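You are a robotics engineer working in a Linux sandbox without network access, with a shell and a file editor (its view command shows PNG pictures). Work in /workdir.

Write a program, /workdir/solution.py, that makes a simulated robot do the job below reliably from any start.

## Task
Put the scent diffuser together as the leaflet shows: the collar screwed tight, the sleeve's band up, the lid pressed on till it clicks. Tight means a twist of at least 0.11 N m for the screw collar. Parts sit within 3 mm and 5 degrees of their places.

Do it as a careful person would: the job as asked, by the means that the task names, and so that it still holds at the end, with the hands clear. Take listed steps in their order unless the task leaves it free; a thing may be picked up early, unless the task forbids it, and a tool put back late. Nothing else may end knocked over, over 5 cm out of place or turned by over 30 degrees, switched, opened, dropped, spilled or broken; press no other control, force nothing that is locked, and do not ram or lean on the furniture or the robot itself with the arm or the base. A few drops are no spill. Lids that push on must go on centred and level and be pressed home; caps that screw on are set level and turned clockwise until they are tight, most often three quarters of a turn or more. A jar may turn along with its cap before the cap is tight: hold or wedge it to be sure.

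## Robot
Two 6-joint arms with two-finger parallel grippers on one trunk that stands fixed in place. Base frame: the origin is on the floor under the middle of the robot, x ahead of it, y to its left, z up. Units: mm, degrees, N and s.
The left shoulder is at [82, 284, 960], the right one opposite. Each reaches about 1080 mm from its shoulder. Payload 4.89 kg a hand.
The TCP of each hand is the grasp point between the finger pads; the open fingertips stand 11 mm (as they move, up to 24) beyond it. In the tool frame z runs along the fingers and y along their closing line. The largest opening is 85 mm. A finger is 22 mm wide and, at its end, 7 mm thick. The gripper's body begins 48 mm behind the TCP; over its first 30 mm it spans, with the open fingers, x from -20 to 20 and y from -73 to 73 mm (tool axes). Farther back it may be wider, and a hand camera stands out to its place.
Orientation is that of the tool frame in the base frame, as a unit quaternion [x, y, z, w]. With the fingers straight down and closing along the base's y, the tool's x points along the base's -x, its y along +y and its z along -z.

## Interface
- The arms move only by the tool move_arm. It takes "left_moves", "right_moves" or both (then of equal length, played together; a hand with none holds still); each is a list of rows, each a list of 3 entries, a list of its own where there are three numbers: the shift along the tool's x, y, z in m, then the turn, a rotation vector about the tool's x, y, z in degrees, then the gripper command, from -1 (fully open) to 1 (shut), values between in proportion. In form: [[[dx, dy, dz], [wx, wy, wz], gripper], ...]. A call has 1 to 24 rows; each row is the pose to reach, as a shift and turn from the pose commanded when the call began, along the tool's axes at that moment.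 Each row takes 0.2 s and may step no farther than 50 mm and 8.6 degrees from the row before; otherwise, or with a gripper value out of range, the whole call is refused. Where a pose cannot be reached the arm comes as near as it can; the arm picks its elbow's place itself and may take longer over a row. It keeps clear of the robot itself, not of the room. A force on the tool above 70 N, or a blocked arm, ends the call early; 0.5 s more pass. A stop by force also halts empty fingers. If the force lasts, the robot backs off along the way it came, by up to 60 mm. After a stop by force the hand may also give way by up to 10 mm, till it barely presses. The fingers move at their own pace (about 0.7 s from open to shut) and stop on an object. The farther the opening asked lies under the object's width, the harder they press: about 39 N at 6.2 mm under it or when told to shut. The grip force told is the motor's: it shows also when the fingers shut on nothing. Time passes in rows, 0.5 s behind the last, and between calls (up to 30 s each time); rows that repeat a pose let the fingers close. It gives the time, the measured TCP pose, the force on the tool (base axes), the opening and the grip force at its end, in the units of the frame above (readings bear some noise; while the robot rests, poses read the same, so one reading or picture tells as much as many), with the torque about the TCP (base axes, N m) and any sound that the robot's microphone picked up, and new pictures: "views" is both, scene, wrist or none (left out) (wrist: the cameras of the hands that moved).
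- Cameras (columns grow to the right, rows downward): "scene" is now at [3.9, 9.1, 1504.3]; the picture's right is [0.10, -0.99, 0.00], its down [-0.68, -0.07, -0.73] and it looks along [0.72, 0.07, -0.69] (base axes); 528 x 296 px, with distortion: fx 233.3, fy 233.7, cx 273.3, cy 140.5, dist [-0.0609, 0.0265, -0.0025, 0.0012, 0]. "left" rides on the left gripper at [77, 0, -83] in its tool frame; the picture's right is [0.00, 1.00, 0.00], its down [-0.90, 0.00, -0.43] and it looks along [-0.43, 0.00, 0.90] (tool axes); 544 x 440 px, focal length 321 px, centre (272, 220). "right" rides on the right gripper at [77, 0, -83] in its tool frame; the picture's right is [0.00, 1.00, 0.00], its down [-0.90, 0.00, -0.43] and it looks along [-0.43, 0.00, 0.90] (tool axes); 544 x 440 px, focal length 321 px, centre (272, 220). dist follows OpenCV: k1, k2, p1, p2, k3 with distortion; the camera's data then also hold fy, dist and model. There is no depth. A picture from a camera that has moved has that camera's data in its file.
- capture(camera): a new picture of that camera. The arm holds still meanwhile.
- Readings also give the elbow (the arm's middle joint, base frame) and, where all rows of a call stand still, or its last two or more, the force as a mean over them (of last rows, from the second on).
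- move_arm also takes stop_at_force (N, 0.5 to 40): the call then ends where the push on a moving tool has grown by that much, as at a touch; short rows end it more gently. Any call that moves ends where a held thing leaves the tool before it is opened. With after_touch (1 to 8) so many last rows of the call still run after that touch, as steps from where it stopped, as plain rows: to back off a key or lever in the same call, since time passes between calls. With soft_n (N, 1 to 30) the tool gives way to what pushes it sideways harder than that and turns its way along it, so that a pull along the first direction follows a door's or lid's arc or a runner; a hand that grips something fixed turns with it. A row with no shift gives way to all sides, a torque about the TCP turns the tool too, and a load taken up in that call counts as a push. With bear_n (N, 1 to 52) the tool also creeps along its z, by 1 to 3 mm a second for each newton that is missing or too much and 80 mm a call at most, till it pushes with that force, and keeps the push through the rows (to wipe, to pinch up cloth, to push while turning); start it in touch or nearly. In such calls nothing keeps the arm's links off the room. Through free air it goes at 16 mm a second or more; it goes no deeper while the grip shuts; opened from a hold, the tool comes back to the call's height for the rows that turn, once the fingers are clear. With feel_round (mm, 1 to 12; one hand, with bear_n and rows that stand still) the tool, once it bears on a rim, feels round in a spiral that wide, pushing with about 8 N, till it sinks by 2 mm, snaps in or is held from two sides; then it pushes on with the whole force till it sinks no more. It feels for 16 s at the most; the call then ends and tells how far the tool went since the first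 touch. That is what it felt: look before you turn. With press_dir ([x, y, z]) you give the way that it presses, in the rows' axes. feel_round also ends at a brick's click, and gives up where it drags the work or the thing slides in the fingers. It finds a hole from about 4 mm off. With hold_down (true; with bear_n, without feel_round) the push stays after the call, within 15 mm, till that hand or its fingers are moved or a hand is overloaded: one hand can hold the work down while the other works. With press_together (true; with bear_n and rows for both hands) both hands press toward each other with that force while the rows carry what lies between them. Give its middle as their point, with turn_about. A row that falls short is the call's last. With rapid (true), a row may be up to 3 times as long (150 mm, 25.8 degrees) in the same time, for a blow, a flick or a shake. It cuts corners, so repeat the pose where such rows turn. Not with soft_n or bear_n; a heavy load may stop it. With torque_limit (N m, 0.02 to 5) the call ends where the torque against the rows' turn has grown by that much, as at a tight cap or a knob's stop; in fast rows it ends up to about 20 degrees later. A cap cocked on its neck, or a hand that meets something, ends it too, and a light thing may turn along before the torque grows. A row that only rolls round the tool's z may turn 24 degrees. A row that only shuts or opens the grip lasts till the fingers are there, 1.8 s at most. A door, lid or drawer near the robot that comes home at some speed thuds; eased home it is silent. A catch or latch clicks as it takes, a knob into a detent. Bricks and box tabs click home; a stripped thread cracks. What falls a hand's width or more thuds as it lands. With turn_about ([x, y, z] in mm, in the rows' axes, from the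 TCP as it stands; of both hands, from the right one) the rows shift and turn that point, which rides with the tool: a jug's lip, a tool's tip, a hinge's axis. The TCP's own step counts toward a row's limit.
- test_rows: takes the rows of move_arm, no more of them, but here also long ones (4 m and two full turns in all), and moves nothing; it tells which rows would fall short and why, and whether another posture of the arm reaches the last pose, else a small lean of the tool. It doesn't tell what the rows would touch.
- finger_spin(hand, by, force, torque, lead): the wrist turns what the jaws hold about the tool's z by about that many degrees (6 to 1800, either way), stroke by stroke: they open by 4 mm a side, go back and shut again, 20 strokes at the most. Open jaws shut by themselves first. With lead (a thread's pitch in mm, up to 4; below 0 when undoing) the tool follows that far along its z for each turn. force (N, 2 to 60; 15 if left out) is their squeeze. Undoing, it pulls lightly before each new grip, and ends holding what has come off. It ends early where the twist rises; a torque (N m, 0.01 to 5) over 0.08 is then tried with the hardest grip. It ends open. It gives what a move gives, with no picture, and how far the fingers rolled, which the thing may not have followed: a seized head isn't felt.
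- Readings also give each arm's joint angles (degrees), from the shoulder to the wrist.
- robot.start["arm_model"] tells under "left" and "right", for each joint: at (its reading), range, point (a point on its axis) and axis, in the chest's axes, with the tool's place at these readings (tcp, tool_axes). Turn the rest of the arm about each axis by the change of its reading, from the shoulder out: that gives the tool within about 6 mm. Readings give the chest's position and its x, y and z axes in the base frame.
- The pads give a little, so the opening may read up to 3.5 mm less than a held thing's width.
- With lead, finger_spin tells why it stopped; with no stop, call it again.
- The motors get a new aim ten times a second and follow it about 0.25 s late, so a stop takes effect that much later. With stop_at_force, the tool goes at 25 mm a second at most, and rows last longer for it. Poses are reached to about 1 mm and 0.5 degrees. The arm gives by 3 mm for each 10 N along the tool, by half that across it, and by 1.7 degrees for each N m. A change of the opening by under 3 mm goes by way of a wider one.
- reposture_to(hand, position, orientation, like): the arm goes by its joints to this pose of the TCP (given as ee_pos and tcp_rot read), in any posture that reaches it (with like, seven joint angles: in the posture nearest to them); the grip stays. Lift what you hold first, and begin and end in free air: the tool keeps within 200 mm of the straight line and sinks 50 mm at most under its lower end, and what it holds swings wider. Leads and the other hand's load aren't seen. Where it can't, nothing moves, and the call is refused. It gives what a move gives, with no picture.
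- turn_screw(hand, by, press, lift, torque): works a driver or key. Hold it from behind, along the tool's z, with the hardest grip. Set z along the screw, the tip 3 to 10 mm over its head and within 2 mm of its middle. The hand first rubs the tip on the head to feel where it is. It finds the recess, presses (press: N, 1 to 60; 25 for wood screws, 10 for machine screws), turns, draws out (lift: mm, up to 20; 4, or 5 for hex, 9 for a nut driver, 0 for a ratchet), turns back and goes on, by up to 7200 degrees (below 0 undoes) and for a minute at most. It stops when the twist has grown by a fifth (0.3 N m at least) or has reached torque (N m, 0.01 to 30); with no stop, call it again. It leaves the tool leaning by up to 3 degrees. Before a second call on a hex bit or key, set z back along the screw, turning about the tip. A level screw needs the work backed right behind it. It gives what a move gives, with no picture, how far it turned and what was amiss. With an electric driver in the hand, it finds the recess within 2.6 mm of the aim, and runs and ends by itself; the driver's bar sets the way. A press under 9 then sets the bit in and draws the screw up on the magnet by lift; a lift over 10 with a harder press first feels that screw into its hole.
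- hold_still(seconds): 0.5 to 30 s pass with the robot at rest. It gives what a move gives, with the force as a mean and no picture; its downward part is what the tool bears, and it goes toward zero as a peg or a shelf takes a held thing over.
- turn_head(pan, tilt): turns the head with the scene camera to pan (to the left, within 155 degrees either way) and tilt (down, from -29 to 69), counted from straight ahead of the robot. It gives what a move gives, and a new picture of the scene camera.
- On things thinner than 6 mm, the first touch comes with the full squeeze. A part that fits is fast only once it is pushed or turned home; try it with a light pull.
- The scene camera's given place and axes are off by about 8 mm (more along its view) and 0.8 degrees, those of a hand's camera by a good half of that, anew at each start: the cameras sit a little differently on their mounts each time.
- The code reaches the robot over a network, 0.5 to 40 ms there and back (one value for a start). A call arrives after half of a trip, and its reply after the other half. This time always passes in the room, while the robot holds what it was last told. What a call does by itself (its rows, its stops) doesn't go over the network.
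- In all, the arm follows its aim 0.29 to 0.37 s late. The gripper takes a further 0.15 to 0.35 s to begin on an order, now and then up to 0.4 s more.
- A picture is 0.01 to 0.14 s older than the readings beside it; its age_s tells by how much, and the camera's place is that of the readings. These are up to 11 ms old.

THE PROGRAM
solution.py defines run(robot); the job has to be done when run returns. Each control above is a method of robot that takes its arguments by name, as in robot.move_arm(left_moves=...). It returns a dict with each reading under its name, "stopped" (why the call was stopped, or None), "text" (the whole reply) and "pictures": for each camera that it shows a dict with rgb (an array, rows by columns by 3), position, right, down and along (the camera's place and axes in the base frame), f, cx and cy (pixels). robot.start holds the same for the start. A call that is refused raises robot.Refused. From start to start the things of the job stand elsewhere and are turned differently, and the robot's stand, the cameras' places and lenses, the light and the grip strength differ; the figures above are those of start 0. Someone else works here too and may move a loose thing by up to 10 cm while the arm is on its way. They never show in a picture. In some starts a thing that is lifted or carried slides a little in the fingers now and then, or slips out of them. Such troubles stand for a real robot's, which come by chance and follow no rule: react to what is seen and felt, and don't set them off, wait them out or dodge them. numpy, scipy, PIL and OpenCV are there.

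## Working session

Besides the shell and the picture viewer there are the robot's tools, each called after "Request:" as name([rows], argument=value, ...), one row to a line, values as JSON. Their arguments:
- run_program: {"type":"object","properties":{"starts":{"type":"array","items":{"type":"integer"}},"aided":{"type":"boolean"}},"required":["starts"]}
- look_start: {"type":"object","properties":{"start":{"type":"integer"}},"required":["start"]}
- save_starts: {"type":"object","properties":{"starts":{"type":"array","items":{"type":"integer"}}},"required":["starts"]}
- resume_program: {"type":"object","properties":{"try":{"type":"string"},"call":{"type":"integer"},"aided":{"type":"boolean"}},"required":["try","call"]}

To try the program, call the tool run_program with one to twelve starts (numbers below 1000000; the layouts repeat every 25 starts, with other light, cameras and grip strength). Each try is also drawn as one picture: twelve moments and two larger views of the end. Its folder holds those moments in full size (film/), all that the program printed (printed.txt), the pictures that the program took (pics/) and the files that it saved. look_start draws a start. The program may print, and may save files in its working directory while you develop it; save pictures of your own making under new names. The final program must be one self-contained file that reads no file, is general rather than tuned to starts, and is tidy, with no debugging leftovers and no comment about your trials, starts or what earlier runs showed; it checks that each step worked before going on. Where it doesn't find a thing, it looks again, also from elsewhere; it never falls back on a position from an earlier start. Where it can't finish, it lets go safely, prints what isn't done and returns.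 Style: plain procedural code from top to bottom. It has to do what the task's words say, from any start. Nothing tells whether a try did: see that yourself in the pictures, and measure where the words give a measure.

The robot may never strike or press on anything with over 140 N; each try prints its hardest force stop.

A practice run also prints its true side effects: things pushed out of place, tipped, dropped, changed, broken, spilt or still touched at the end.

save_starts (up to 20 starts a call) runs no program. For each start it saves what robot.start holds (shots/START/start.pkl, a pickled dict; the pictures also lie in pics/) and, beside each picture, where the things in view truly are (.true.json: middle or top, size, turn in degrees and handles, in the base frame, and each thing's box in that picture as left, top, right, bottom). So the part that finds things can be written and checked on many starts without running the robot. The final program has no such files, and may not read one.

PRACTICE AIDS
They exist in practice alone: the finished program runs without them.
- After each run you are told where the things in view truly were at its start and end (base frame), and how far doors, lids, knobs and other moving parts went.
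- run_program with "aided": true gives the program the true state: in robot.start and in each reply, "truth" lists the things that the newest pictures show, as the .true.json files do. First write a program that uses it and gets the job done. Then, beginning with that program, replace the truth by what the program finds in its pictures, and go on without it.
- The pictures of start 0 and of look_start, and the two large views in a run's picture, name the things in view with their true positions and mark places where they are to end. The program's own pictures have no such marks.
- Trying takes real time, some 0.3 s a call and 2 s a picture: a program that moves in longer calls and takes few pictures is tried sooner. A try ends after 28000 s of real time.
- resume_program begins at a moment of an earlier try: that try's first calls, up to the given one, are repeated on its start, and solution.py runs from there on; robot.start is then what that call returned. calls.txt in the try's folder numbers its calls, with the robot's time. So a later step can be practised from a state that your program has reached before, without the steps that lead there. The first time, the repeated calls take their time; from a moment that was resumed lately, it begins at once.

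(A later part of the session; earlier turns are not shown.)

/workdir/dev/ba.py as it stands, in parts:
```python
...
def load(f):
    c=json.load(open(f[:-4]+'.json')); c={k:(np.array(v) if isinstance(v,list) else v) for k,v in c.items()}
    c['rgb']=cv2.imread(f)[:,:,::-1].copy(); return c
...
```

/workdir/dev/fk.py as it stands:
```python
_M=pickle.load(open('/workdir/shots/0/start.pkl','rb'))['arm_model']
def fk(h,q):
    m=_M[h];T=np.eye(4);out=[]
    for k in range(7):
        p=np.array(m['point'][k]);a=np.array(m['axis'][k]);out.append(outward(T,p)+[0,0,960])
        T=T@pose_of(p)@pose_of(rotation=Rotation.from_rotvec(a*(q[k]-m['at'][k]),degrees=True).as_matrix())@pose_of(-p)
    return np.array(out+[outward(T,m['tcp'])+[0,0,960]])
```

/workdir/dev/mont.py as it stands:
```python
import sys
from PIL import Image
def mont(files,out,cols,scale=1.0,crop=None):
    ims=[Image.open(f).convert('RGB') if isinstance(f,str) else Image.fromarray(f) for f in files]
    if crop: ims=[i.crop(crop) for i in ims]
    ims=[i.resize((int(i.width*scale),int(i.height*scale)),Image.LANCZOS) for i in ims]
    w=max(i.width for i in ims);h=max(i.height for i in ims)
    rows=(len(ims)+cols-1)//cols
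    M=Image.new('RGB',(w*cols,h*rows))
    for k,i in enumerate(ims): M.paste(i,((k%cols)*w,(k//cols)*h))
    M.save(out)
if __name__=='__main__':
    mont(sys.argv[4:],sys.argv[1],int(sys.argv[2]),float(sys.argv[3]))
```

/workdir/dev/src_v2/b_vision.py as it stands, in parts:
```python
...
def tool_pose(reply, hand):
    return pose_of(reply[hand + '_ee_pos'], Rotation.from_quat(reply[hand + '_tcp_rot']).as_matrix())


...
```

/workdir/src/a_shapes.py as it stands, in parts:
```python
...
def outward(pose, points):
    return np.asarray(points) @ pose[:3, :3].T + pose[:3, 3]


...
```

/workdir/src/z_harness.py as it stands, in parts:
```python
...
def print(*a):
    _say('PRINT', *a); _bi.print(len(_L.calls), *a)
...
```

```bash
cd /workdir && for s in 57 58; do grep -v "search .* None" runs/026_start$s/log.txt | grep -E "LAY|TRUTH|PRINT|search|plan_|insert|drag" | cut -c1-150 | awk '$1>=50'; done; cat > dev/t_arm.py <<'EOF'
exec(open('dev/common.py').read());exec(open('dev/fk.py').read())
for run in sorted(glob.glob('runs/'+sys.argv[1]+'*')):
    calls,_=pickle.load(open(run+'/calls.pkl','rb'));b=None;out=[]
    for i,(n,k,r,st) in enumerate(calls,1):
        for t in r.get('truth') or []:
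            if t['name']=='small spray bottle':
                if b is None: b0=t
                elif t['centre']!=b['centre']: print('  moved by call',i,t['centre'])
                b=t
    if b is None: continue
    for i,(n,k,r,st) in enumerate(calls,1):
        h='left' if 'left_moves' in k else 'right';P=fk(h,r[h+'_joint angles']);T=tool_pose(r,h)
        pts={'P4':P[4],'P5':P[5],'mid':(P[3]+P[4])/2,'W':T[:3,3]-242*T[:3,2],'cam':outward(T,[80,0,-93])}
        for m,p in pts.items():
            dz=max(p[2]-b0['foot_top_z'][1],0);d=np.hypot(max(np.hypot(*(p[:2]-b0['centre'][:2]))-45,0),dz);out.append((round(d),i,m,p.round(),T[:3,3].round()))
    o=min(out,key=lambda o:o[0]);print(run[5:],b0['centre'],b0['foot_top_z'],b0['size'],o)
EOF
python3 dev/t_arm.py 02
```

```text
 71   187 !! TRUTH base moved [-3. -2.  0.] to [860.0, -72.0, 759.0] tilt 0 -> 0 down 
 71   187 insert flask off seat [-3.14 -0.22 -0.26] 
 78   199 plan_mounting nozzle ('left', 65, 345, 10) 
106   261 insert nozzle off seat [-0.38  0.84  1.22] 
113   274 plan_mounting collar ('right', 44, 390, 10) 
146   338 insert collar off seat [0.71 0.65 1.64] 
152   350 plan_strokes ('right', 0, np.int64(100), np.int64(180)) 
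227   520 LAY sleeve 131 right -65 [693.6  -34.14 766.1 ] -120.00000000000001
266   591 search sleeve [ 0.7 -0.4 -0.7] lean 89.7/90 0.88 (20s)
276   635 !! TRUTH sleeve moved [6. 8. 0.] to [698.0, -27.0, 768.0] tilt 90 -> 90 down 
277   637 drag_clear sleeve 
288   656 search sleeve [0.8 0.1 0.3] lean 89.8/90 0.86 (21s)
288   656 plan_mounting sleeve ('right', 136, 60, 20) 
322   773 !! TRUTH flask moved [ 2. -2.  0.] to [862.0, -73.0, 783.0] tilt 0 -> 0 down 
322   773 insert sleeve off seat [1.79 0.38 1.76] 
332   793 LAY lid 139 right 35 [717.6   49.86 765.8 ] 119.99999999999999
368   860 search lid [-0.3 -0.5 -1.5] lean 93.6/93 0.57 (32s)
379   912 !! TRUTH lid moved [ 4. -9.  1.] to [722.0, 44.0, 769.0] tilt 93 -> 73 down 
380   914 !! TRUTH lid moved [ 29. -31. -15.] to [751.0, 13.0, 754.0] tilt 73 -> 0 down 
380   914 drag_clear lid 
390   933 search lid [0.1 0.6 0. ] lean 0.0/0 0.72 (2s)
390   933 plan_mounting lid ('right', 8, 30, 0) 
423   998 insert lid off seat [-0.02 -0.49  1.08] 
434  1020 PRINT The diffuser is put together.
 67   155 insert flask off seat [0.14 0.06 0.17] 
 73   166 plan_mounting nozzle ('right', 65, 15, 15) 
104   228 insert nozzle off seat [0.38 0.15 0.78] 
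110   239 plan_mounting collar ('right', 40, 30, 0) 
131   279 !! TRUTH nozzle moved [-2.  0.  2.] to [711.0, -108.0, 810.0] tilt 0 -> 1 down 
131   279 insert collar off seat [-0.56  0.44  1.56] 
132   280 !! TRUTH nozzle moved [ 2.  0. -2.] to [713.0, -108.0, 808.0] tilt 1 -> 0 down 
137   290 plan_strokes ('right', 0, np.int64(100), np.int64(180)) 
205   438 LAY sleeve 181 left -55 [795.03  35.88 767.  ] -149.99999999999997
211   454 PRINT Setback: there is no free way for the hand
223   475 search sleeve [-0.3  0.8  0.9] lean 0.0/0 0.88 (2s)
223   475 plan_mounting sleeve ('right', 34, 0, 0) 
250   537 insert sleeve off seat [-0.2  -0.69  0.13] 
256   548 LAY lid 153 left -55 [759.03  95.88 766.7 ] 119.99999999999999
294   618 search lid [-0.6  0.6 -0.1] lean 93.5/93 0.62 (17s)
299   647 !! TRUTH lid moved [ 4. -9.  1.] to [762.0, 89.0, 769.0] tilt 93 -> 74 down 
300   650 !! TRUTH lid moved [ 14. -39. -15.] to [776.0, 50.0, 754.0] tilt 74 -> 0 down 
300   650 drag_clear lid 
311   668 search lid [-0.1  0.3  0.6] lean 0.0/0 0.78 
311   668 plan_mounting lid ('left', 1, 345, 0) 
330   710 insert lid off seat [-0.77 -0.01  0.93] 
340   731 PRINT The diffuser is put together.Traceback (most recent call last):
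  File "/workdir/dev/t_arm.py", line 3, in <module>
    calls,_=pickle.load(open(run+'/calls.pkl','rb'));b=None;out=[]
                        ~~~~^^^^^^^^^^^^^^^^^^^^^^^
FileNotFoundError: [Errno 2] No such file or directory: 'runs/020_start36/calls.pkl'
```

```bash
cd /workdir && sed -i "s|^    calls,_=pickle|    if not os.path.exists(run+'/calls.pkl'): continue\n    calls,_=pickle|" dev/t_arm.py && python3 dev/t_arm.py 02 | cut -c1-200
```

```text
023_start40 [768.0, -598.0, 962.0] [850.0, 1075.0] [99.0, 52.0, 225.0] (258, 212, 'mid', array([ 635., -326., 1092.]), array([ 906., -157.,  813.]))
023_start41 [733.0, -634.0, 962.0] [850.0, 1075.0] [99.0, 52.0, 225.0] (262, 208, 'P4', array([ 604., -356., 1058.]), array([ 689., -218.,  816.]))
023_start42 [768.0, -598.0, 962.0] [850.0, 1075.0] [99.0, 52.0, 225.0] (266, 222, 'mid', array([ 637., -317., 1098.]), array([952., -77., 870.]))
023_start43 [839.0, -528.0, 962.0] [850.0, 1075.0] [99.0, 52.0, 225.0] (183, 231, 'P4', array([ 817., -304., 1107.]), array([ 896., -164.,  864.]))
023_start44 [768.0, -598.0, 962.0] [850.0, 1075.0] [99.0, 52.0, 225.0] (190, 380, 'cam', array([ 775., -395., 1181.]), array([ 802., -320., 1088.]))
023_start45 [874.0, -634.0, 962.0] [850.0, 1075.0] [99.0, 52.0, 225.0] (236, 208, 'P4', array([ 730., -392., 1045.]), array([ 844., -251.,  812.]))
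023_start46 [1216.0, -430.0, 962.0] [850.0, 1075.0] [99.0, 52.0, 225.0] (374, 114, 'P4', array([ 836., -256., 1105.]), array([ 909., -112.,  863.]))
023_start47 [803.0, -634.0, 962.0] [850.0, 1075.0] [99.0, 52.0, 225.0] (226, 253, 'P4', array([ 669., -399., 1080.]), array([ 767., -268.,  838.]))
023_start48 [733.0, -704.0, 962.0] [850.0, 1075.0] [99.0, 52.0, 225.0] (273, 201, 'P4', array([ 688., -389., 1060.]), array([ 784., -258.,  818.]))
023_start49 [733.0, -634.0, 962.0] [850.0, 1075.0] [99.0, 52.0, 225.0] (234, 20, 'cam', array([ 650., -396., 1183.]), array([ 676., -320., 1089.]))
023_start50 [839.0, -528.0, 962.0] [850.0, 1075.0] [99.0, 52.0, 225.0] (318, 32, 'P4', array([ 779., -172., 1108.]), array([832., -19., 865.]))
024_start51 [1216.0, -430.0, 962.0] [850.0, 1075.0] [99.0, 52.0, 225.0] (330, 320, 'W', array([ 932., -190., 1118.]), array([ 932., -189.,  876.]))
024_start52 [803.0, -563.0, 962.0] [850.0, 1075.0] [99.0, 52.0, 225.0] (207, 473, 'cam', array([ 732., -353., 1184.]), array([ 760., -278., 1091.]))
024_start53 [839.0, -528.0, 962.0] [850.0, 1075.0] [99.0, 52.0, 225.0] (206, 369, 'cam', array([ 838., -307., 1182.]), array([ 864., -232., 1089.]))
024_start55 [803.0, -634.0, 962.0] [850.0, 1075.0] [99.0, 52.0, 225.0] (206, 201, 'P4', array([ 785., -386., 1108.]), array([ 879., -255.,  866.]))
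024_start56 [839.0, -528.0, 962.0] [850.0, 1075.0] [99.0, 52.0, 225.0] (323, 167, 'P4', array([ 750., -174., 1115.]), array([802., -21., 872.]))
025_start57 [803.0, -563.0, 962.0] [850.0, 1075.0] [99.0, 52.0, 225.0] (236, 471, 'P4', array([ 815., -282., 1081.]), array([761., -73., 835.]))
025_start58 [768.0, -598.0, 962.0] [850.0, 1075.0] [99.0, 52.0, 225.0] (217, 367, 'P4', array([ 695., -351., 1117.]), array([ 782., -214.,  876.]))
  moved by call 325 [806.0, -572.0, 964.0]
  moved by call 326 [810.0, -571.0, 964.0]
  moved by call 327 [819.0, -570.0, 964.0]
  moved by call 369 [814.0, -562.0, 962.0]
026_start57 [803.0, -563.0, 962.0] [850.0, 1075.0] [99.0, 52.0, 225.0] (33, 327, 'P4', array([ 822., -488., 1072.]), array([ 845., -152.,  916.]))
026_start58 [768.0, -598.0, 962.0] [850.0, 1075.0] [99.0, 52.0, 225.0] (214, 236, 'P4', array([ 699., -348., 1060.]), array([ 786., -212.,  818.]))
```

```bash
cd /workdir && wc -l src/*.py && cat src/z_harness.py && cat src/a_shapes.py && cat src/d_move.py
```

```text
  197 src/a_shapes.py
  204 src/b_vision.py
  211 src/c_find.py
  222 src/d_move.py
  140 src/e_look.py
  506 src/f_job.py
  109 src/z_harness.py
 1589 total


# ================================================================ DEV HARNESS
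import pickle as _pk, time as _tm, traceback as _tb, builtins as _bi
np.set_printoptions(precision=2, suppress=True, linewidth=200)
_DROPS, _SEED, _LAY = [], 0, ['nozzle', 'lid', 'sleeve']
_L = SimpleNamespace(calls=[], notes=[], job=None, f=None, truth={}, seen={}, quiet=False)
_TN = {'diffuser base': 'base', 'square flask': 'flask', 'mist nozzle': 'nozzle', 'drying block': 'block', 'screw collar': 'collar', 'diffuser sleeve': 'sleeve', 'diffuser lid': 'lid'}
def _say(*a):
    _L.f.write('%3d %5.0f ' % (len(_L.calls), _L.clock) + ' '.join(str(x) for x in a) + '\n'); _L.f.flush()
def print(*a):
    _say('PRINT', *a); _bi.print(len(_L.calls), *a)
def _watch(j, h, r):
    for t in r.get('truth') or []:
        n = _TN.get(t['name'])
        if n is None or j is None: continue
        held = j.held == n
        c = inward(tool_pose(r, h), t['centre']) if held else np.array(t['centre'])
        o = _L.seen.get(n)
        if o and o[0] == held and np.linalg.norm(c - o[1]) > 2.5 and not (n == 'collar' and n in j.mounted):
            _say('!! TRUTH', n, 'slid' if held else 'moved', (c - o[1]).round(1), 'to', t['centre'], 'tilt', o[2], '->', t['tilt'], 'down', -tool_pose(r, h)[2, :3] if held else '')
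            o = None
        if not o or o[0] != held: _L.seen[n] = held, c, t['tilt']
class _Robot:
    def __init__(s, r): s.r, s.start, s.Refused = r, r.start, r.Refused
    def __getattr__(s, n):
        def call(**k):
            if n == 'move_arm' and _L.job and _L.job.held in _L.drops:
                d = _L.drops[_L.job.held]; d[0] -= 1
                rows = k.get('left_moves') or k.get('right_moves')
                if d[0] <= 0 and len(rows) > 6:
                    i = int(2 + d[1] * (len(rows) - 5))
                    for row in rows[i:i + 2]: row[2] = 1 - 2 * (WIDTH[_L.job.held] + 9) / 85
                    _say('INJECT', _L.job.held, 'row', i, 'of', len(rows), 'call', d[2]); del _L.drops[_L.job.held]
            if _L.clock > 1900: raise RuntimeError('harness time cap')
            r = getattr(s.r, n)(**k)
            q = {a: b for a, b in r.items() if a not in ('pictures', 'arm_model')}
            q['pictures'] = {c: {a: b for a, b in p.items() if a != 'rgb'} for c, p in (r.get('pictures') or {}).items()}
            j = _L.job
            st = j and dict(things={a: b.copy() for a, b in j.things.items()}, mount=dict(j.mount), held=j.held, grasp=j.grasp, tint=dict(j.tint), table=j.table, corner=getattr(j,'corner',None), mounted={a: b.copy() for a, b in j.mounted.items()}, level=dict(j.level), active=j.active)
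            _L.calls.append((n, k, q, st)); _L.clock = r.get('clock', _L.clock)
            for t in r.get('truth') or []:
                if t['name'] in _TN: _L.truth[_TN[t['name']]] = t
            h = 'left' if 'left_moves' in k else 'right'
            _watch(j, h, r)
            if n == 'move_arm' and (r['stopped'] or r.get('heard') or ('bear_n' in k and 'torque_limit' not in k)):
                _say('   call', h, r[h + '_ee_pos'], 'F', r[h + '_force'], 'T', r[h + '_wrist_torque'], 'gap', r[h + '_finger_gap'], r.get('heard') or '', (r['stopped'] or '').split('): ')[-1][:32], {a: b for a, b in k.items() if a in ('bear_n', 'feel_round')} or '')
            return r
        return call
def _err(name, pose):
    t = _L.truth.get(name)
    if t is None or pose is None: return None
    return '%s lean %.1f/%s' % ((middle_of(name, pose) - t['centre']).round(1), lean(pose), t['tilt']) + (' yaw %.1f' % wrapped(bearing(pose[:, 0]) - t['yaw'], 90) if name in ('base', 'flask', 'block') else '')
def _wrap(name, after):
    f = globals()[name]
    def g(*a, **k):
        if isinstance(a[0], SimpleNamespace): _L.job = a[0]
        t0 = _tm.process_time(); r = f(*a, **k)
        try:
            m = after(r, *a)
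            if m is not None: _say(name, m, '(%.0fs)' % (_tm.process_time() - t0) if _tm.process_time() - t0 > 2 else '')
        except Exception as e: _say(name, 'note failed', repr(e))
        return r
    globals()[name] = g
_wrap('use', lambda r, j, h: None)
_wrap('table_height', lambda r, j, v: r)
_wrap('search', lambda r, j, v, n: '%s %s %s' % (n, _err(n, r), r is not None and '%.2f' % support(j, v, n, r)))
_wrap('measure', lambda r, j, v, n, p: None if p == 9 else '%s %s %.2f' % (n, _err(n, r), support(j, v, n, j.things[n] if r is None else r)))
_wrap('gone', lambda r, j, v, n: '%s %s %s' % (n, _err(n, j.things[n]), len(v)) if r else None)
_wrap('calibrate_on_parts', lambda r, j, h, v: '%s %s ' % (h, step_of(j.mount[h])) + ' '.join('%s%s' % (n[:2], (middle_of(n, p) - _L.truth[n]['centre']).round(1)) for n, p in j.things.items() if n in _L.truth))
_wrap('plan_mounting', lambda r, j, n, *a: None if _L.quiet else '%s %s' % (n, r and (r.hand, round(r.cost), round(r.heading), r.tilt)))
_ps = plan_stopover
def plan_stopover(j, n):
    _L.quiet = True; t0 = _tm.process_time()
    try: r = _ps(j, n)
    finally: _L.quiet = False
    _say('plan_stopover', n, r and (r[0].hand, round(r[0].cost), round(r[0].heading), r[0].tilt, r[1][:3, 3], r[1][:3, 2]), '(%.0fs)' % (_tm.process_time() - t0))
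    return r
_wrap('plan_strokes', lambda r, j, c: r)
_wrap('turn_collar', lambda r, j, h, c, sw, rate, tw: '%s %s grip %s' % (r, tw, j.reply[h + '_finger_force']) if rate < 5 else None)
_wrap('pick_up', lambda r, j, n, p: '%s %s gap %s' % (n, _err(n, here(j, p.hand) @ j.grasp), j.reply[p.hand + '_finger_gap']))
_wrap('follow_slide', lambda r, j, v: '%s %s %s %.2f' % (j.held, r, _err(j.held, v.tool @ j.grasp), support(j, [v], j.held, v.tool @ j.grasp)))
_wrap('insert', lambda r, j, h, n: '%s off seat %s' % (n, ((here(j, h) @ j.grasp) - seat_of(j, n))[:3, 3]))
_wrap('drag_clear', lambda r, j, n: n)
_wrap('set_down', lambda r, j, h, g: 'done')
_wrap('check_seat', lambda r, j, h, n, H=SEAT: '%s off %s truth %s' % (n, middle_of(n, scene(j)[n]) - middle_of(n, seat_of(j, n, H)), _err(n, scene(j)[n])))
_mount = mount
def mount(job, name):
    if name in _LAY and name in job.things:
        _LAY.remove(name)
        ways = ways_to_take(job, name, job.things[name])
        rests = [rest for spot in roomy_spots(job, name)[:3] for rest in rests_at(name, spot) if lies(rest)]
        for k in _L.g.permutation(len(rests)):
            plan = plan_transfer(job, name, ways, rests[k], RISE[name])
            if plan and plan.cost < 330:
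                _say('LAY', name, round(plan.cost), plan.hand, plan.tilt, middle_of(name, rests[k]), bearing(rests[k][:, 2]))
                pick_up(job, name, plan); set_down(job, plan.hand, [rests[k]])
                job.focus = job.things.pop(name)[:3, 3]; seek(job, name); drag_clear(job, name)
                break
    return _mount(job, name)
_run = run
def run(robot):
    _L.f, _L.clock = open('log.txt', 'w'), 0
    g = _L.g = np.random.default_rng(int(abs(sum(robot.start['left_ee_pos']) * 10)) + _SEED)
    _L.drops = {n: [c, g.uniform(), c] for n in _DROPS for c in [g.choice([1, 1, 2])]}
    try: _run(_Robot(robot))
    except Exception: _say(_tb.format_exc()); _bi.print(_tb.format_exc()[-600:])
    _say('END cpu %.0f' % _tm.process_time())
    _pk.dump((_L.calls, _L.job.room), open('calls.pkl', 'wb'))
"""Puts the scent diffuser together: flask, nozzle, collar, sleeve and lid, in that order.

Lengths are in mm and angles in degrees. A pose is a 4 x 4 matrix in the base frame. A part's own
frame lies in the middle of its foot, with z along its axis. `job` holds all that is known so far.
"""
from itertools import combinations, product
from types import SimpleNamespace

import cv2
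import numpy as np
from scipy.optimize import least_squares
from scipy.spatial.transform import Rotation

SIDE = {'left': 1, 'right': -1}
OTHER = {'left': 'right', 'right': 'left'}
UP = np.array([0.0, 0.0, 1.0])
SHOULDER = {'left': np.array([60, 286]), 'right': np.array([60, -286])}  # seen from above

# Each thing as pieces: form, half width, bottom, top, colour. A piece without a colour is a hollow.
SHAPES = {
    'base': [('round', 51.7, 0, 37.5, 'wood'), ('round', 29.2, 29.5, 38, None), ('square', 16.7, 10, 30, None)],
    'block': [('square', 24.8, 0, 50, 'wood'), ('round', 3, 5, 51, None)],
    'flask': [('round', 8.9, 51, 66, 'red'), ('square', 15.7, 44, 51, 'red'), ('square', 15.7, 25, 44, 'white'),
              ('square', 15.7, 0, 25, 'glass'), ('round', 4.4, 5, 67, None)],
    'nozzle': [('round', 1.85, 0, 43, 'white'), ('round', 8.5, 43, 45, 'white'), ('round', 5.9, 45, 70, 'white')],
    'collar': [('round', 13.7, 0, 15, 'brass'), ('round', 6.1, 0, 16, None), ('round', 9.5, -1, 12, None)],
    'sleeve': [('round', 28, 0, 78.5, 'white'), ('round', 28, 78.5, 86.2, 'teal'), ('round', 28, 86.2, 95, 'white'),
               ('round', 24.8, -1, 96, None)],
    'lid': [('round', 24.6, 0, 7, 'wood'), ('round', 27.6, 7, 19, 'wood'), ('round', 7, 19, 29, 'wood')],
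}
# The rims that show as edges in a picture: form, half width, height.
RIMS = {
    'base': [('round', 51.9, 1), ('round', 51.5, 37.3), ('round', 29, 36.8), ('round', 29.2, 29.9),
             ('square', 16.6, 29.4), ('square', 16.7, 10.5)],
    'block': [('square', 24.8, 0.7), ('square', 24.9, 50)],
    'flask': [('square', 15.6, 0.8), ('square', 15.9, 51), ('round', 8.9, 51.5), ('round', 8.9, 66),
              ('round', 4.6, 66)],
    'nozzle': [('round', 1.8, 0.5), ('round', 8.5, 43.2), ('round', 8.4, 45.2), ('round', 6, 45.2),
               ('round', 4.7, 70), ('round', 1, 70.2)],
    'collar': [('round', 13.9, 0.6), ('round', 9.5, 0), ('round', 13.6, 15), ('round', 6.1, 15)],
    'sleeve': [('round', 27.8, 0), ('round', 25, 0), ('round', 28, 78.5), ('round', 28, 86.2), ('round', 28, 95),
               ('round', 24.8, 94.8)],
    'lid': [('round', 24.6, 0), ('round', 27.7, 6.8), ('round', 27.6, 18.7), ('round', 11.9, 21.3), ('round', 7, 29),
            ('round', 2.7, 29.4)],
}
BODY = {'flask': 51, 'collar': 15, 'sleeve': 95}  # the length of those bodies that look much alike either way round
LABEL = 12.6, 25, 46.4  # half width, bottom and top of the label on each face of the flask

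ORDER = ['flask', 'nozzle', 'collar', 'sleeve', 'lid']
WIDTH = {'flask': 32, 'nozzle': 12, 'collar': 27.5, 'sleeve': 55.7, 'lid': 55}  # where the fingers hold it
FINGER_FLOOR = {'flask': 31, 'nozzle': 48, 'collar': 2.5, 'sleeve': 52, 'lid': 9}  # the fingers stay above this
SEAT = {'flask': 10, 'nozzle': 33, 'collar': 73, 'sleeve': 30, 'lid': 119}  # its foot over the base's, when set on
HOME = {**SEAT, 'collar': 67, 'lid': 118}  # the same, when screwed or pressed home
MOUTH = {'flask': 20, 'nozzle': 43, 'collar': 18, 'sleeve': 8, 'lid': 6}  # how far over its seat the fit begins
RISE = {'flask': 24, 'nozzle': 24, 'collar': 24, 'sleeve': 52, 'lid': 24}  # room under it while it is carried


class Setback(Exception):
    """A step did not work out and has to be begun again."""


# ---------------------------------------------------------------- geometry

def pose_of(position=(0, 0, 0), rotation=np.eye(3)):
    pose = np.eye(4)
    pose[:3, :3], pose[:3, 3] = rotation, position
    return pose


def turn(axes, *angles):
    return Rotation.from_euler(axes, angles if len(angles) > 1 else angles[0], degrees=True).as_matrix()


def nudge(step):
    """The pose that is three shifts and a rotation vector away from the origin."""
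    return pose_of(step[:3], Rotation.from_rotvec(step[3:], degrees=True).as_matrix())


def step_of(pose):
    return np.r_[pose[:3, 3], Rotation.from_matrix(pose[:3, :3]).as_rotvec(degrees=True)]


def shifted(poses, shift):
    poses = np.array(poses)
    poses[..., :3, 3] += shift
    return poses


def outward(pose, points):
    return np.asarray(points) @ pose[:3, :3].T + pose[:3, 3]


def inward(pose, points):
    return (np.asarray(points) - pose[:3, 3]) @ pose[:3, :3]


def unit(vectors):
    return vectors / (np.linalg.norm(vectors, axis=-1, keepdims=True) + 1e-9)


def lean(pose):
    return np.degrees(np.arccos(np.clip(pose[2, 2], -1, 1)))


def lies(pose):
    return 8 < lean(pose) < 172


def bearing(vector):
    return np.degrees(np.arctan2(vector[1], vector[0]))


def wrapped(angle, period=360):
    return (angle + period / 2) % period - period / 2


def scene(job, **assumed):
    """The poses of all things whose places are known or assumed. Mounted parts go along with the base."""
    things = {**job.things, **assumed}
    mounted = {name: things['base'] @ place for name, place in job.mounted.items() if 'base' in things}
    return {**mounted, **things}


def without(things, *names):
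    return {name: pose for name, pose in things.items() if name not in names}


def seat_of(job, name, heights=SEAT):
    return shifted(job.things['base'], UP * heights[name])


def height_of(name):
    return max(top for _, _, _, top, colour in SHAPES[name] if colour)


def middle_of(name, pose):
    return outward(pose, UP * height_of(name) / 2)


def spun(name, pose, angle):
    """The pose turned about the vertical through the thing's middle."""
    pivot = pose_of(middle_of(name, pose))
    return pivot @ pose_of(rotation=turn('z', angle)) @ np.linalg.inv(pivot) @ pose


def flipped(name, pose):
    """The pose with the two ends of the thing's body swapped."""
    return pose @ pose_of(UP * BODY[name], turn('x', 180))


def distance_to(name, pose, points):
    """How far the points lie outside a thing; below zero inside it."""
    x, y, z = np.moveaxis(inward(pose, points), -1, 0)
    radial = {'round': np.hypot(x, y), 'square': np.maximum(abs(x), abs(y))}
    distance = np.inf
    for form, half, bottom, top, colour in SHAPES[name]:
        piece = np.maximum(radial[form] - half, np.maximum(bottom - z, z - top))
        distance = np.minimum(distance, piece) if colour else np.maximum(distance, -piece)
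    return distance


def segment(start, end, spacing=2.5):
    count = max(2, int(np.linalg.norm(np.subtract(end, start)) / spacing))
    points = np.linspace(start, end, count + 2)[1:-1]
    return np.hstack([points, np.tile(unit(np.subtract(end, start)), (count, 1))])


def polygon(corners):
    return [segment(corners[k - 1], corners[k]) for k in range(len(corners))]


def outline(name, eye):
    """Points on a thing's edges, each with its tangent, for an eye in the thing's own frame."""
    square = np.array([[1, 1], [-1, 1], [-1, -1], [1, -1]])
    lines = []
    for form, half, z in RIMS[name]:
        if form == 'round':
            a = np.linspace(0, 2 * np.pi, int(8 + 2.5 * half), endpoint=False)
            lines.append(np.c_[half * np.cos(a), half * np.sin(a), z + 0 * a, -np.sin(a), np.cos(a), 0 * a])
        else:
            lines += polygon(np.c_[half * square, [z] * 4])
    for form, half, bottom, top, colour in SHAPES[name]:
        graze = np.arccos(min(1, half / (np.hypot(eye[0], eye[1]) + 1e-9)))
        sides = np.radians(bearing(eye)) + np.array([graze, -graze])
        corners = half * (np.c_[np.cos(sides), np.sin(sides)] if form == 'round' else square)
        if colour and top - bottom > 3:
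            lines += [segment([*corner, bottom], [*corner, top]) for corner in corners]
    if name == 'flask':
        half, bottom, top = LABEL
        label = np.array([[16, -half, bottom], [16, half, bottom], [16, half, top], [16, -half, top]])
        lines += [line for quarter in range(4) for line in polygon(label @ turn('z', 90 * quarter))]
    return np.vstack(lines)


def fingertip(gap):
    """How far the fingertips stand beyond the TCP at this opening."""
    return np.sqrt(57 ** 2 - (gap / 2 - 4.5) ** 2) - 32


# ---------------------------------------------------------------- reach and clearance

DOWN = np.diag([-1.0, 1.0, -1.0])
CAMERA_PLACE, CAMERA_SLANT = np.array([77, 0, -83]), 25.5
UNKNOWN_HEIGHT = 125  # what is not bare table is taken to stand up to this high


def hand_axes(heading, tilt):
    """Fingers down and closing level, then tilted toward the heading; the camera is on the side behind."""
    return turn('yz', -tilt, heading) @ DOWN


def posture(hand, poses):
    """For tool poses: how far the arm is stretched, how far its last joint is rolled and where its forearm ends."""
    x, z = poses[..., :3, 0], poses[..., :3, 2]
    root = np.array([60, 420 * SIDE[hand], 960])
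    wrist = poses[..., :3, 3] - 242 * z - root
    radius = np.hypot(wrist[..., 0], wrist[..., 1])
    pan = np.arctan2(wrist[..., 1], wrist[..., 0]) + SIDE[hand] * np.arcsin(np.minimum(134 / radius, 1))
    ahead = np.stack([np.cos(pan), np.sin(pan), 0 * pan], -1)
    across = np.cross(UP, ahead)
    link = unit(np.cross(z, across))
    end = wrist - 100 * link
    return SimpleNamespace(stretch=np.hypot((end * ahead).sum(-1), end[..., 2]),
                           roll=np.degrees(np.arctan2((x * np.cross(z, link)).sum(-1), -(x * link).sum(-1))),
                           joints=np.stack([root + end + SIDE[hand] * way * across for way in (0, 64, 127)], -2))


def hand_balls(gap):
    """The hand as balls in the tool frame: x, y, z, radius. The first twelve are the fingers' pads."""
    half, tip = gap / 2, fingertip(gap)
    pads = [(8, half + 4, tip - 4, 4), (8, half + 5, tip - 15, 5), (7, half + 7, tip - 28, 7)]
    links = [(6, half + 12, tip - 42, 11), (6, half / 2 + 30, -50, 13), (0, 54, -70, 20), (0, 22, -70, 20)]
    paired = [(x * a, y * b, z, r) for x, y, z, r in pads + links for a in (1, -1) for b in (1, -1)]
    return np.array(paired + [(0, 0, -112, 40), (0, 0, -165, 42), (0, 0, -242, 60), (52, 0, -105, 22),
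                              (80, 10, -93, 24), (80, -10, -93, 24)], float)


def load_points(job):
    """The outline of what is held, in the tool frame."""
    return outward(job.grasp, outline(job.held, UP)[::3, :3]) if job.held else None


def load_balls(job, hand):
    """The hand as it is now, with what it holds and room for that to slide down."""
    balls = hand_balls(job.reply[hand + '_finger_gap'])
    if not job.held:
        return balls
    points = load_points(job)
    slid = points + np.multiply(downward(job, hand), RISE[job.held] - 24)
    return np.vstack([balls, np.insert(np.vstack([points, slid]), 3, 10, axis=1)])


def clearances(job, points, radii, things):
    """For groups of balls: the room left to the things, the height over the table and the dip into unknown ground."""
    over_table = points[..., 2] - radii - job.table
    room = np.full(over_table.shape, np.inf)
    for name, pose in things.items():
        room = np.minimum(room, distance_to(name, pose, points) - radii)
    dip = np.maximum(UNKNOWN_HEIGHT - over_table, 0) * (room_at(job, points) < radii + 4)
    return room.min(-1), over_table.min(-1), dip.max(-1)


def hand_clearances(job, poses, balls, things):
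    points = np.einsum('...ij,kj->...ki', poses[..., :3, :3], balls[:, :3]) + poses[..., None, :3, 3]
    return clearances(job, points, balls[:, 3], things)


def reachable(job, hand, poses):
    """Tells for each tool pose whether the arm gets there with its forearm clear of everything."""
    arm = posture(hand, poses)
    fits = np.array((arm.stretch > 200) & (arm.stretch < 808) & (abs(arm.roll) < 168))
    low = fits & (arm.joints[..., 0, 2] < job.table + 230)
    if low.any():
        room, height, dip = clearances(job, arm.joints[low], 68, scene(job))
        fits[low] = (room > 0) & (height > 15) & (dip == 0)
    return fits


def effort(job, hand, poses, gap, things, touched=(), back=70):
    """How awkward it is to bring the hand to each pose along its fingers; infinite where it cannot be done."""
    approach = np.stack([shifted(poses, -poses[:, :3, 2] * distance) for distance in np.linspace(0, back, 4)], 1)
    balls = hand_balls(gap)
    pad_room, pad_height, pad_dip = hand_clearances(job, approach, balls[:12], without(things, *touched))
    room, height, dip = hand_clearances(job, approach, balls[12:], things)
    room = np.minimum(np.minimum(pad_room + 3, room), height).min(1)
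    arm = posture(hand, poses)
    tilt = np.degrees(np.arccos(np.clip(-poses[:, 2, 2], -1, 1)))
    wrist_y = poses[:, 1, 3] - 242 * poses[:, 1, 2]
    cost = (tilt + abs(arm.roll) / 10 + 2.5 * np.maximum(22 - room, 0) + np.maximum(dip, pad_dip).max(1) / 2
            + np.maximum(arm.stretch - 780, 0) / 3 + np.maximum(abs(wrist_y) - 280, 0))
    return np.where(reachable(job, hand, approach).all(1) & (room > 5) & (pad_height[:, 0] > 0), cost, np.inf)


def between(hand, start, end, shares):
    """Poses on the straight way from start to end, turning the way that the wrist's range allows."""
    first, last = (Rotation.from_matrix(pose[:3, :3] @ DOWN).as_euler('ZYX', degrees=True) for pose in (start, end))
    short = wrapped(last - first)
    for change in (short, short - [360 * np.sign(short[0]), 0, 0]):
        probe = line_of_poses(start, end, first, change, np.linspace(0, 1, 20))
        if abs(np.diff(posture(hand, probe).roll)).max() < 180:
            break
    return line_of_poses(start, end, first, change, shares), np.linalg.norm(change)


def line_of_poses(start, end, angles, change, shares):
    poses = start + np.multiply.outer(shares, end - start)
    poses[:, :3, :3] = Rotation.from_euler('ZYX', angles + np.outer(shares, change), degrees=True).as_matrix() @ DOWN
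    return poses


def climb(job, hand, pose, level, pull):
    """Two corners that lead up from a pose: straight up as far as the arm reaches, then drawn toward the shoulder."""
    column = shifted([pose] * 12, np.outer(np.linspace(0, max(level - pose[2, 3], 0), 12), UP))
    highest = np.flatnonzero(np.r_[True, reachable(job, hand, column[1:])])[-1]
    return [column[highest], shifted(column[-1], pull * unit(np.r_[SHOULDER[hand] - pose[:2, 3], 0]))]


def route(job, hand, start, end):
    """The corners of the lowest way from start to end that clears everything."""
    balls, things = load_balls(job, hand), scene(job)
    for pull, rise in product((0, 40, 100), np.r_[-1000, 0:240:8]):
        level = max(start[2, 3], end[2, 3]) + rise
        corners = climb(job, hand, start, level, pull) + climb(job, hand, end, level, pull)[::-1]
        poses = np.vstack([between(hand, corners[k], corners[k + 1], np.linspace(0, 1, count))[0]
                           for k, count in enumerate((8, 40, 8))])
        room, height, dip = hand_clearances(job, poses, balls, things)
        if min(room.min(), height.min()) > 12 and dip.max() < 65 and reachable(job, hand, poses[9:]).all():
            return corners + [end]
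    raise Setback('there is no free way for the hand')


# ---------------------------------------------------------------- moving

def play(job, hand, poses, gap=None, **options):
    """One call of move_arm through these poses. It keeps track of the commanded pose and of the grip."""
    job.gap[hand] = job.gap[hand] if gap is None else gap
    steps = [step_of(np.linalg.inv(job.aim[hand]) @ pose) for pose in poses]
    rows = [[(step[:3] / 1000).tolist(), step[3:].tolist(), 1 - 2 * job.gap[hand] / 85] for step in steps]
    reply = job.reply = job.robot.move_arm(**{hand + '_moves': rows}, **options)
    job.sounds += str(reply.get('heard', ''))
    miss = step_of(np.linalg.inv(poses[-1]) @ tool_pose(reply, hand))
    astray = reply['stopped'] or 'bear_n' in options or np.linalg.norm(miss) > 2.5
    job.aim[hand] = poses[-1] @ nudge(miss if astray else miss / 2)
    if job.held and (reply[hand + '_finger_gap'] < 6 or 'left the tool' in str(reply['stopped'])):
        name, job.held, job.focus = job.held, None, here(job, hand)[:3, 3]
        raise Setback(f'the {name} is no longer between the fingers')
    return reply


def here(job, hand):
    return tool_pose(job.reply, hand)


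def glide(job, hand, end, gap=None, pace=42, **options):
    """A straight move through free air that starts and ends softly."""
    start = job.aim[hand]
    _, angle = between(hand, start, end, [1])
    rows = max(np.linalg.norm((end - start)[:3, 3]) / pace, angle / 8)
    calls = int(rows // 19) + 1
    count = int(np.ceil(rows / calls)) + (3 if rows > 0.3 else 0) + 1
    speeds = np.minimum(np.minimum(np.arange(1, count + 1), np.arange(count, 0, -1)), 3)
    for call in range(calls):
        poses, _ = between(hand, start, end, (call + np.cumsum(speeds) / speeds.sum()) / calls)
        if play(job, hand, poses, gap, **options)['stopped']:
            raise Setback('the arm was stopped on its way: ' + job.reply['stopped'])


def travel(job, hand, end, gap=85):
    """Takes the hand to a pose, over whatever stands between. An empty hand opens to the gap on the way."""
    for corner in route(job, hand, here(job, hand), end):
        if np.linalg.norm(step_of(np.linalg.inv(here(job, hand)) @ corner)) > 2:
            glide(job, hand, corner, 0 if job.held else gap, pace=20 if job.held else 42)


def align(job, hand, pose):
    """Corrects the hand's place till it is within a fraction of a millimetre, seen from above."""
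    for _ in range(4):
        if np.linalg.norm((here(job, hand) - pose)[:2, 3]) > 0.4 or abs((here(job, hand) - pose)[:3, :3]).max() > 0.008:
            glide(job, hand, pose)


def feel_to(job, hand, end, pace, force=4):
    """A slow straight move that ends at a touch. Tells whether there was one."""
    start = job.aim[hand]
    count = int(np.linalg.norm((end - start)[:3, 3]) / pace) + 1
    poses, _ = between(hand, start, end, np.arange(1, count + 1) / count)
    return any(play(job, hand, poses[first:first + 24], stop_at_force=force)['stopped']
               for first in range(0, count, 24))


def set_fingers(job, hand, gap):
    """Opens or shuts the fingers and gives the opening. After a push, it takes back what the arm had given."""
    push = job.reply[hand + '_force'][2]
    play(job, hand, [job.aim[hand]] * 2, gap)
    if gap and push > 3:
        job.aim[hand] = tool_pose(play(job, hand, [shifted(job.aim[hand], UP * push / 2)]), hand)
    return job.reply[hand + '_finger_gap']


def downward(job, hand):
    """The way down in the tool's axes."""
    return (-job.aim[hand][2, :3]).tolist()


def snapshot(job, hand):
    view = make_view(play(job, hand, [job.aim[hand]], views='wrist'), hand)
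    view.load = load_points(job)
    return view


def park(job, hand):
    travel(job, hand, pose_of([430, 430 * SIDE[hand], job.table + 380], DOWN))


def use(job, hand):
    """Clears the other arm away so that this one can work."""
    if job.active != hand:
        park(job, OTHER[hand])
    job.active = hand
```

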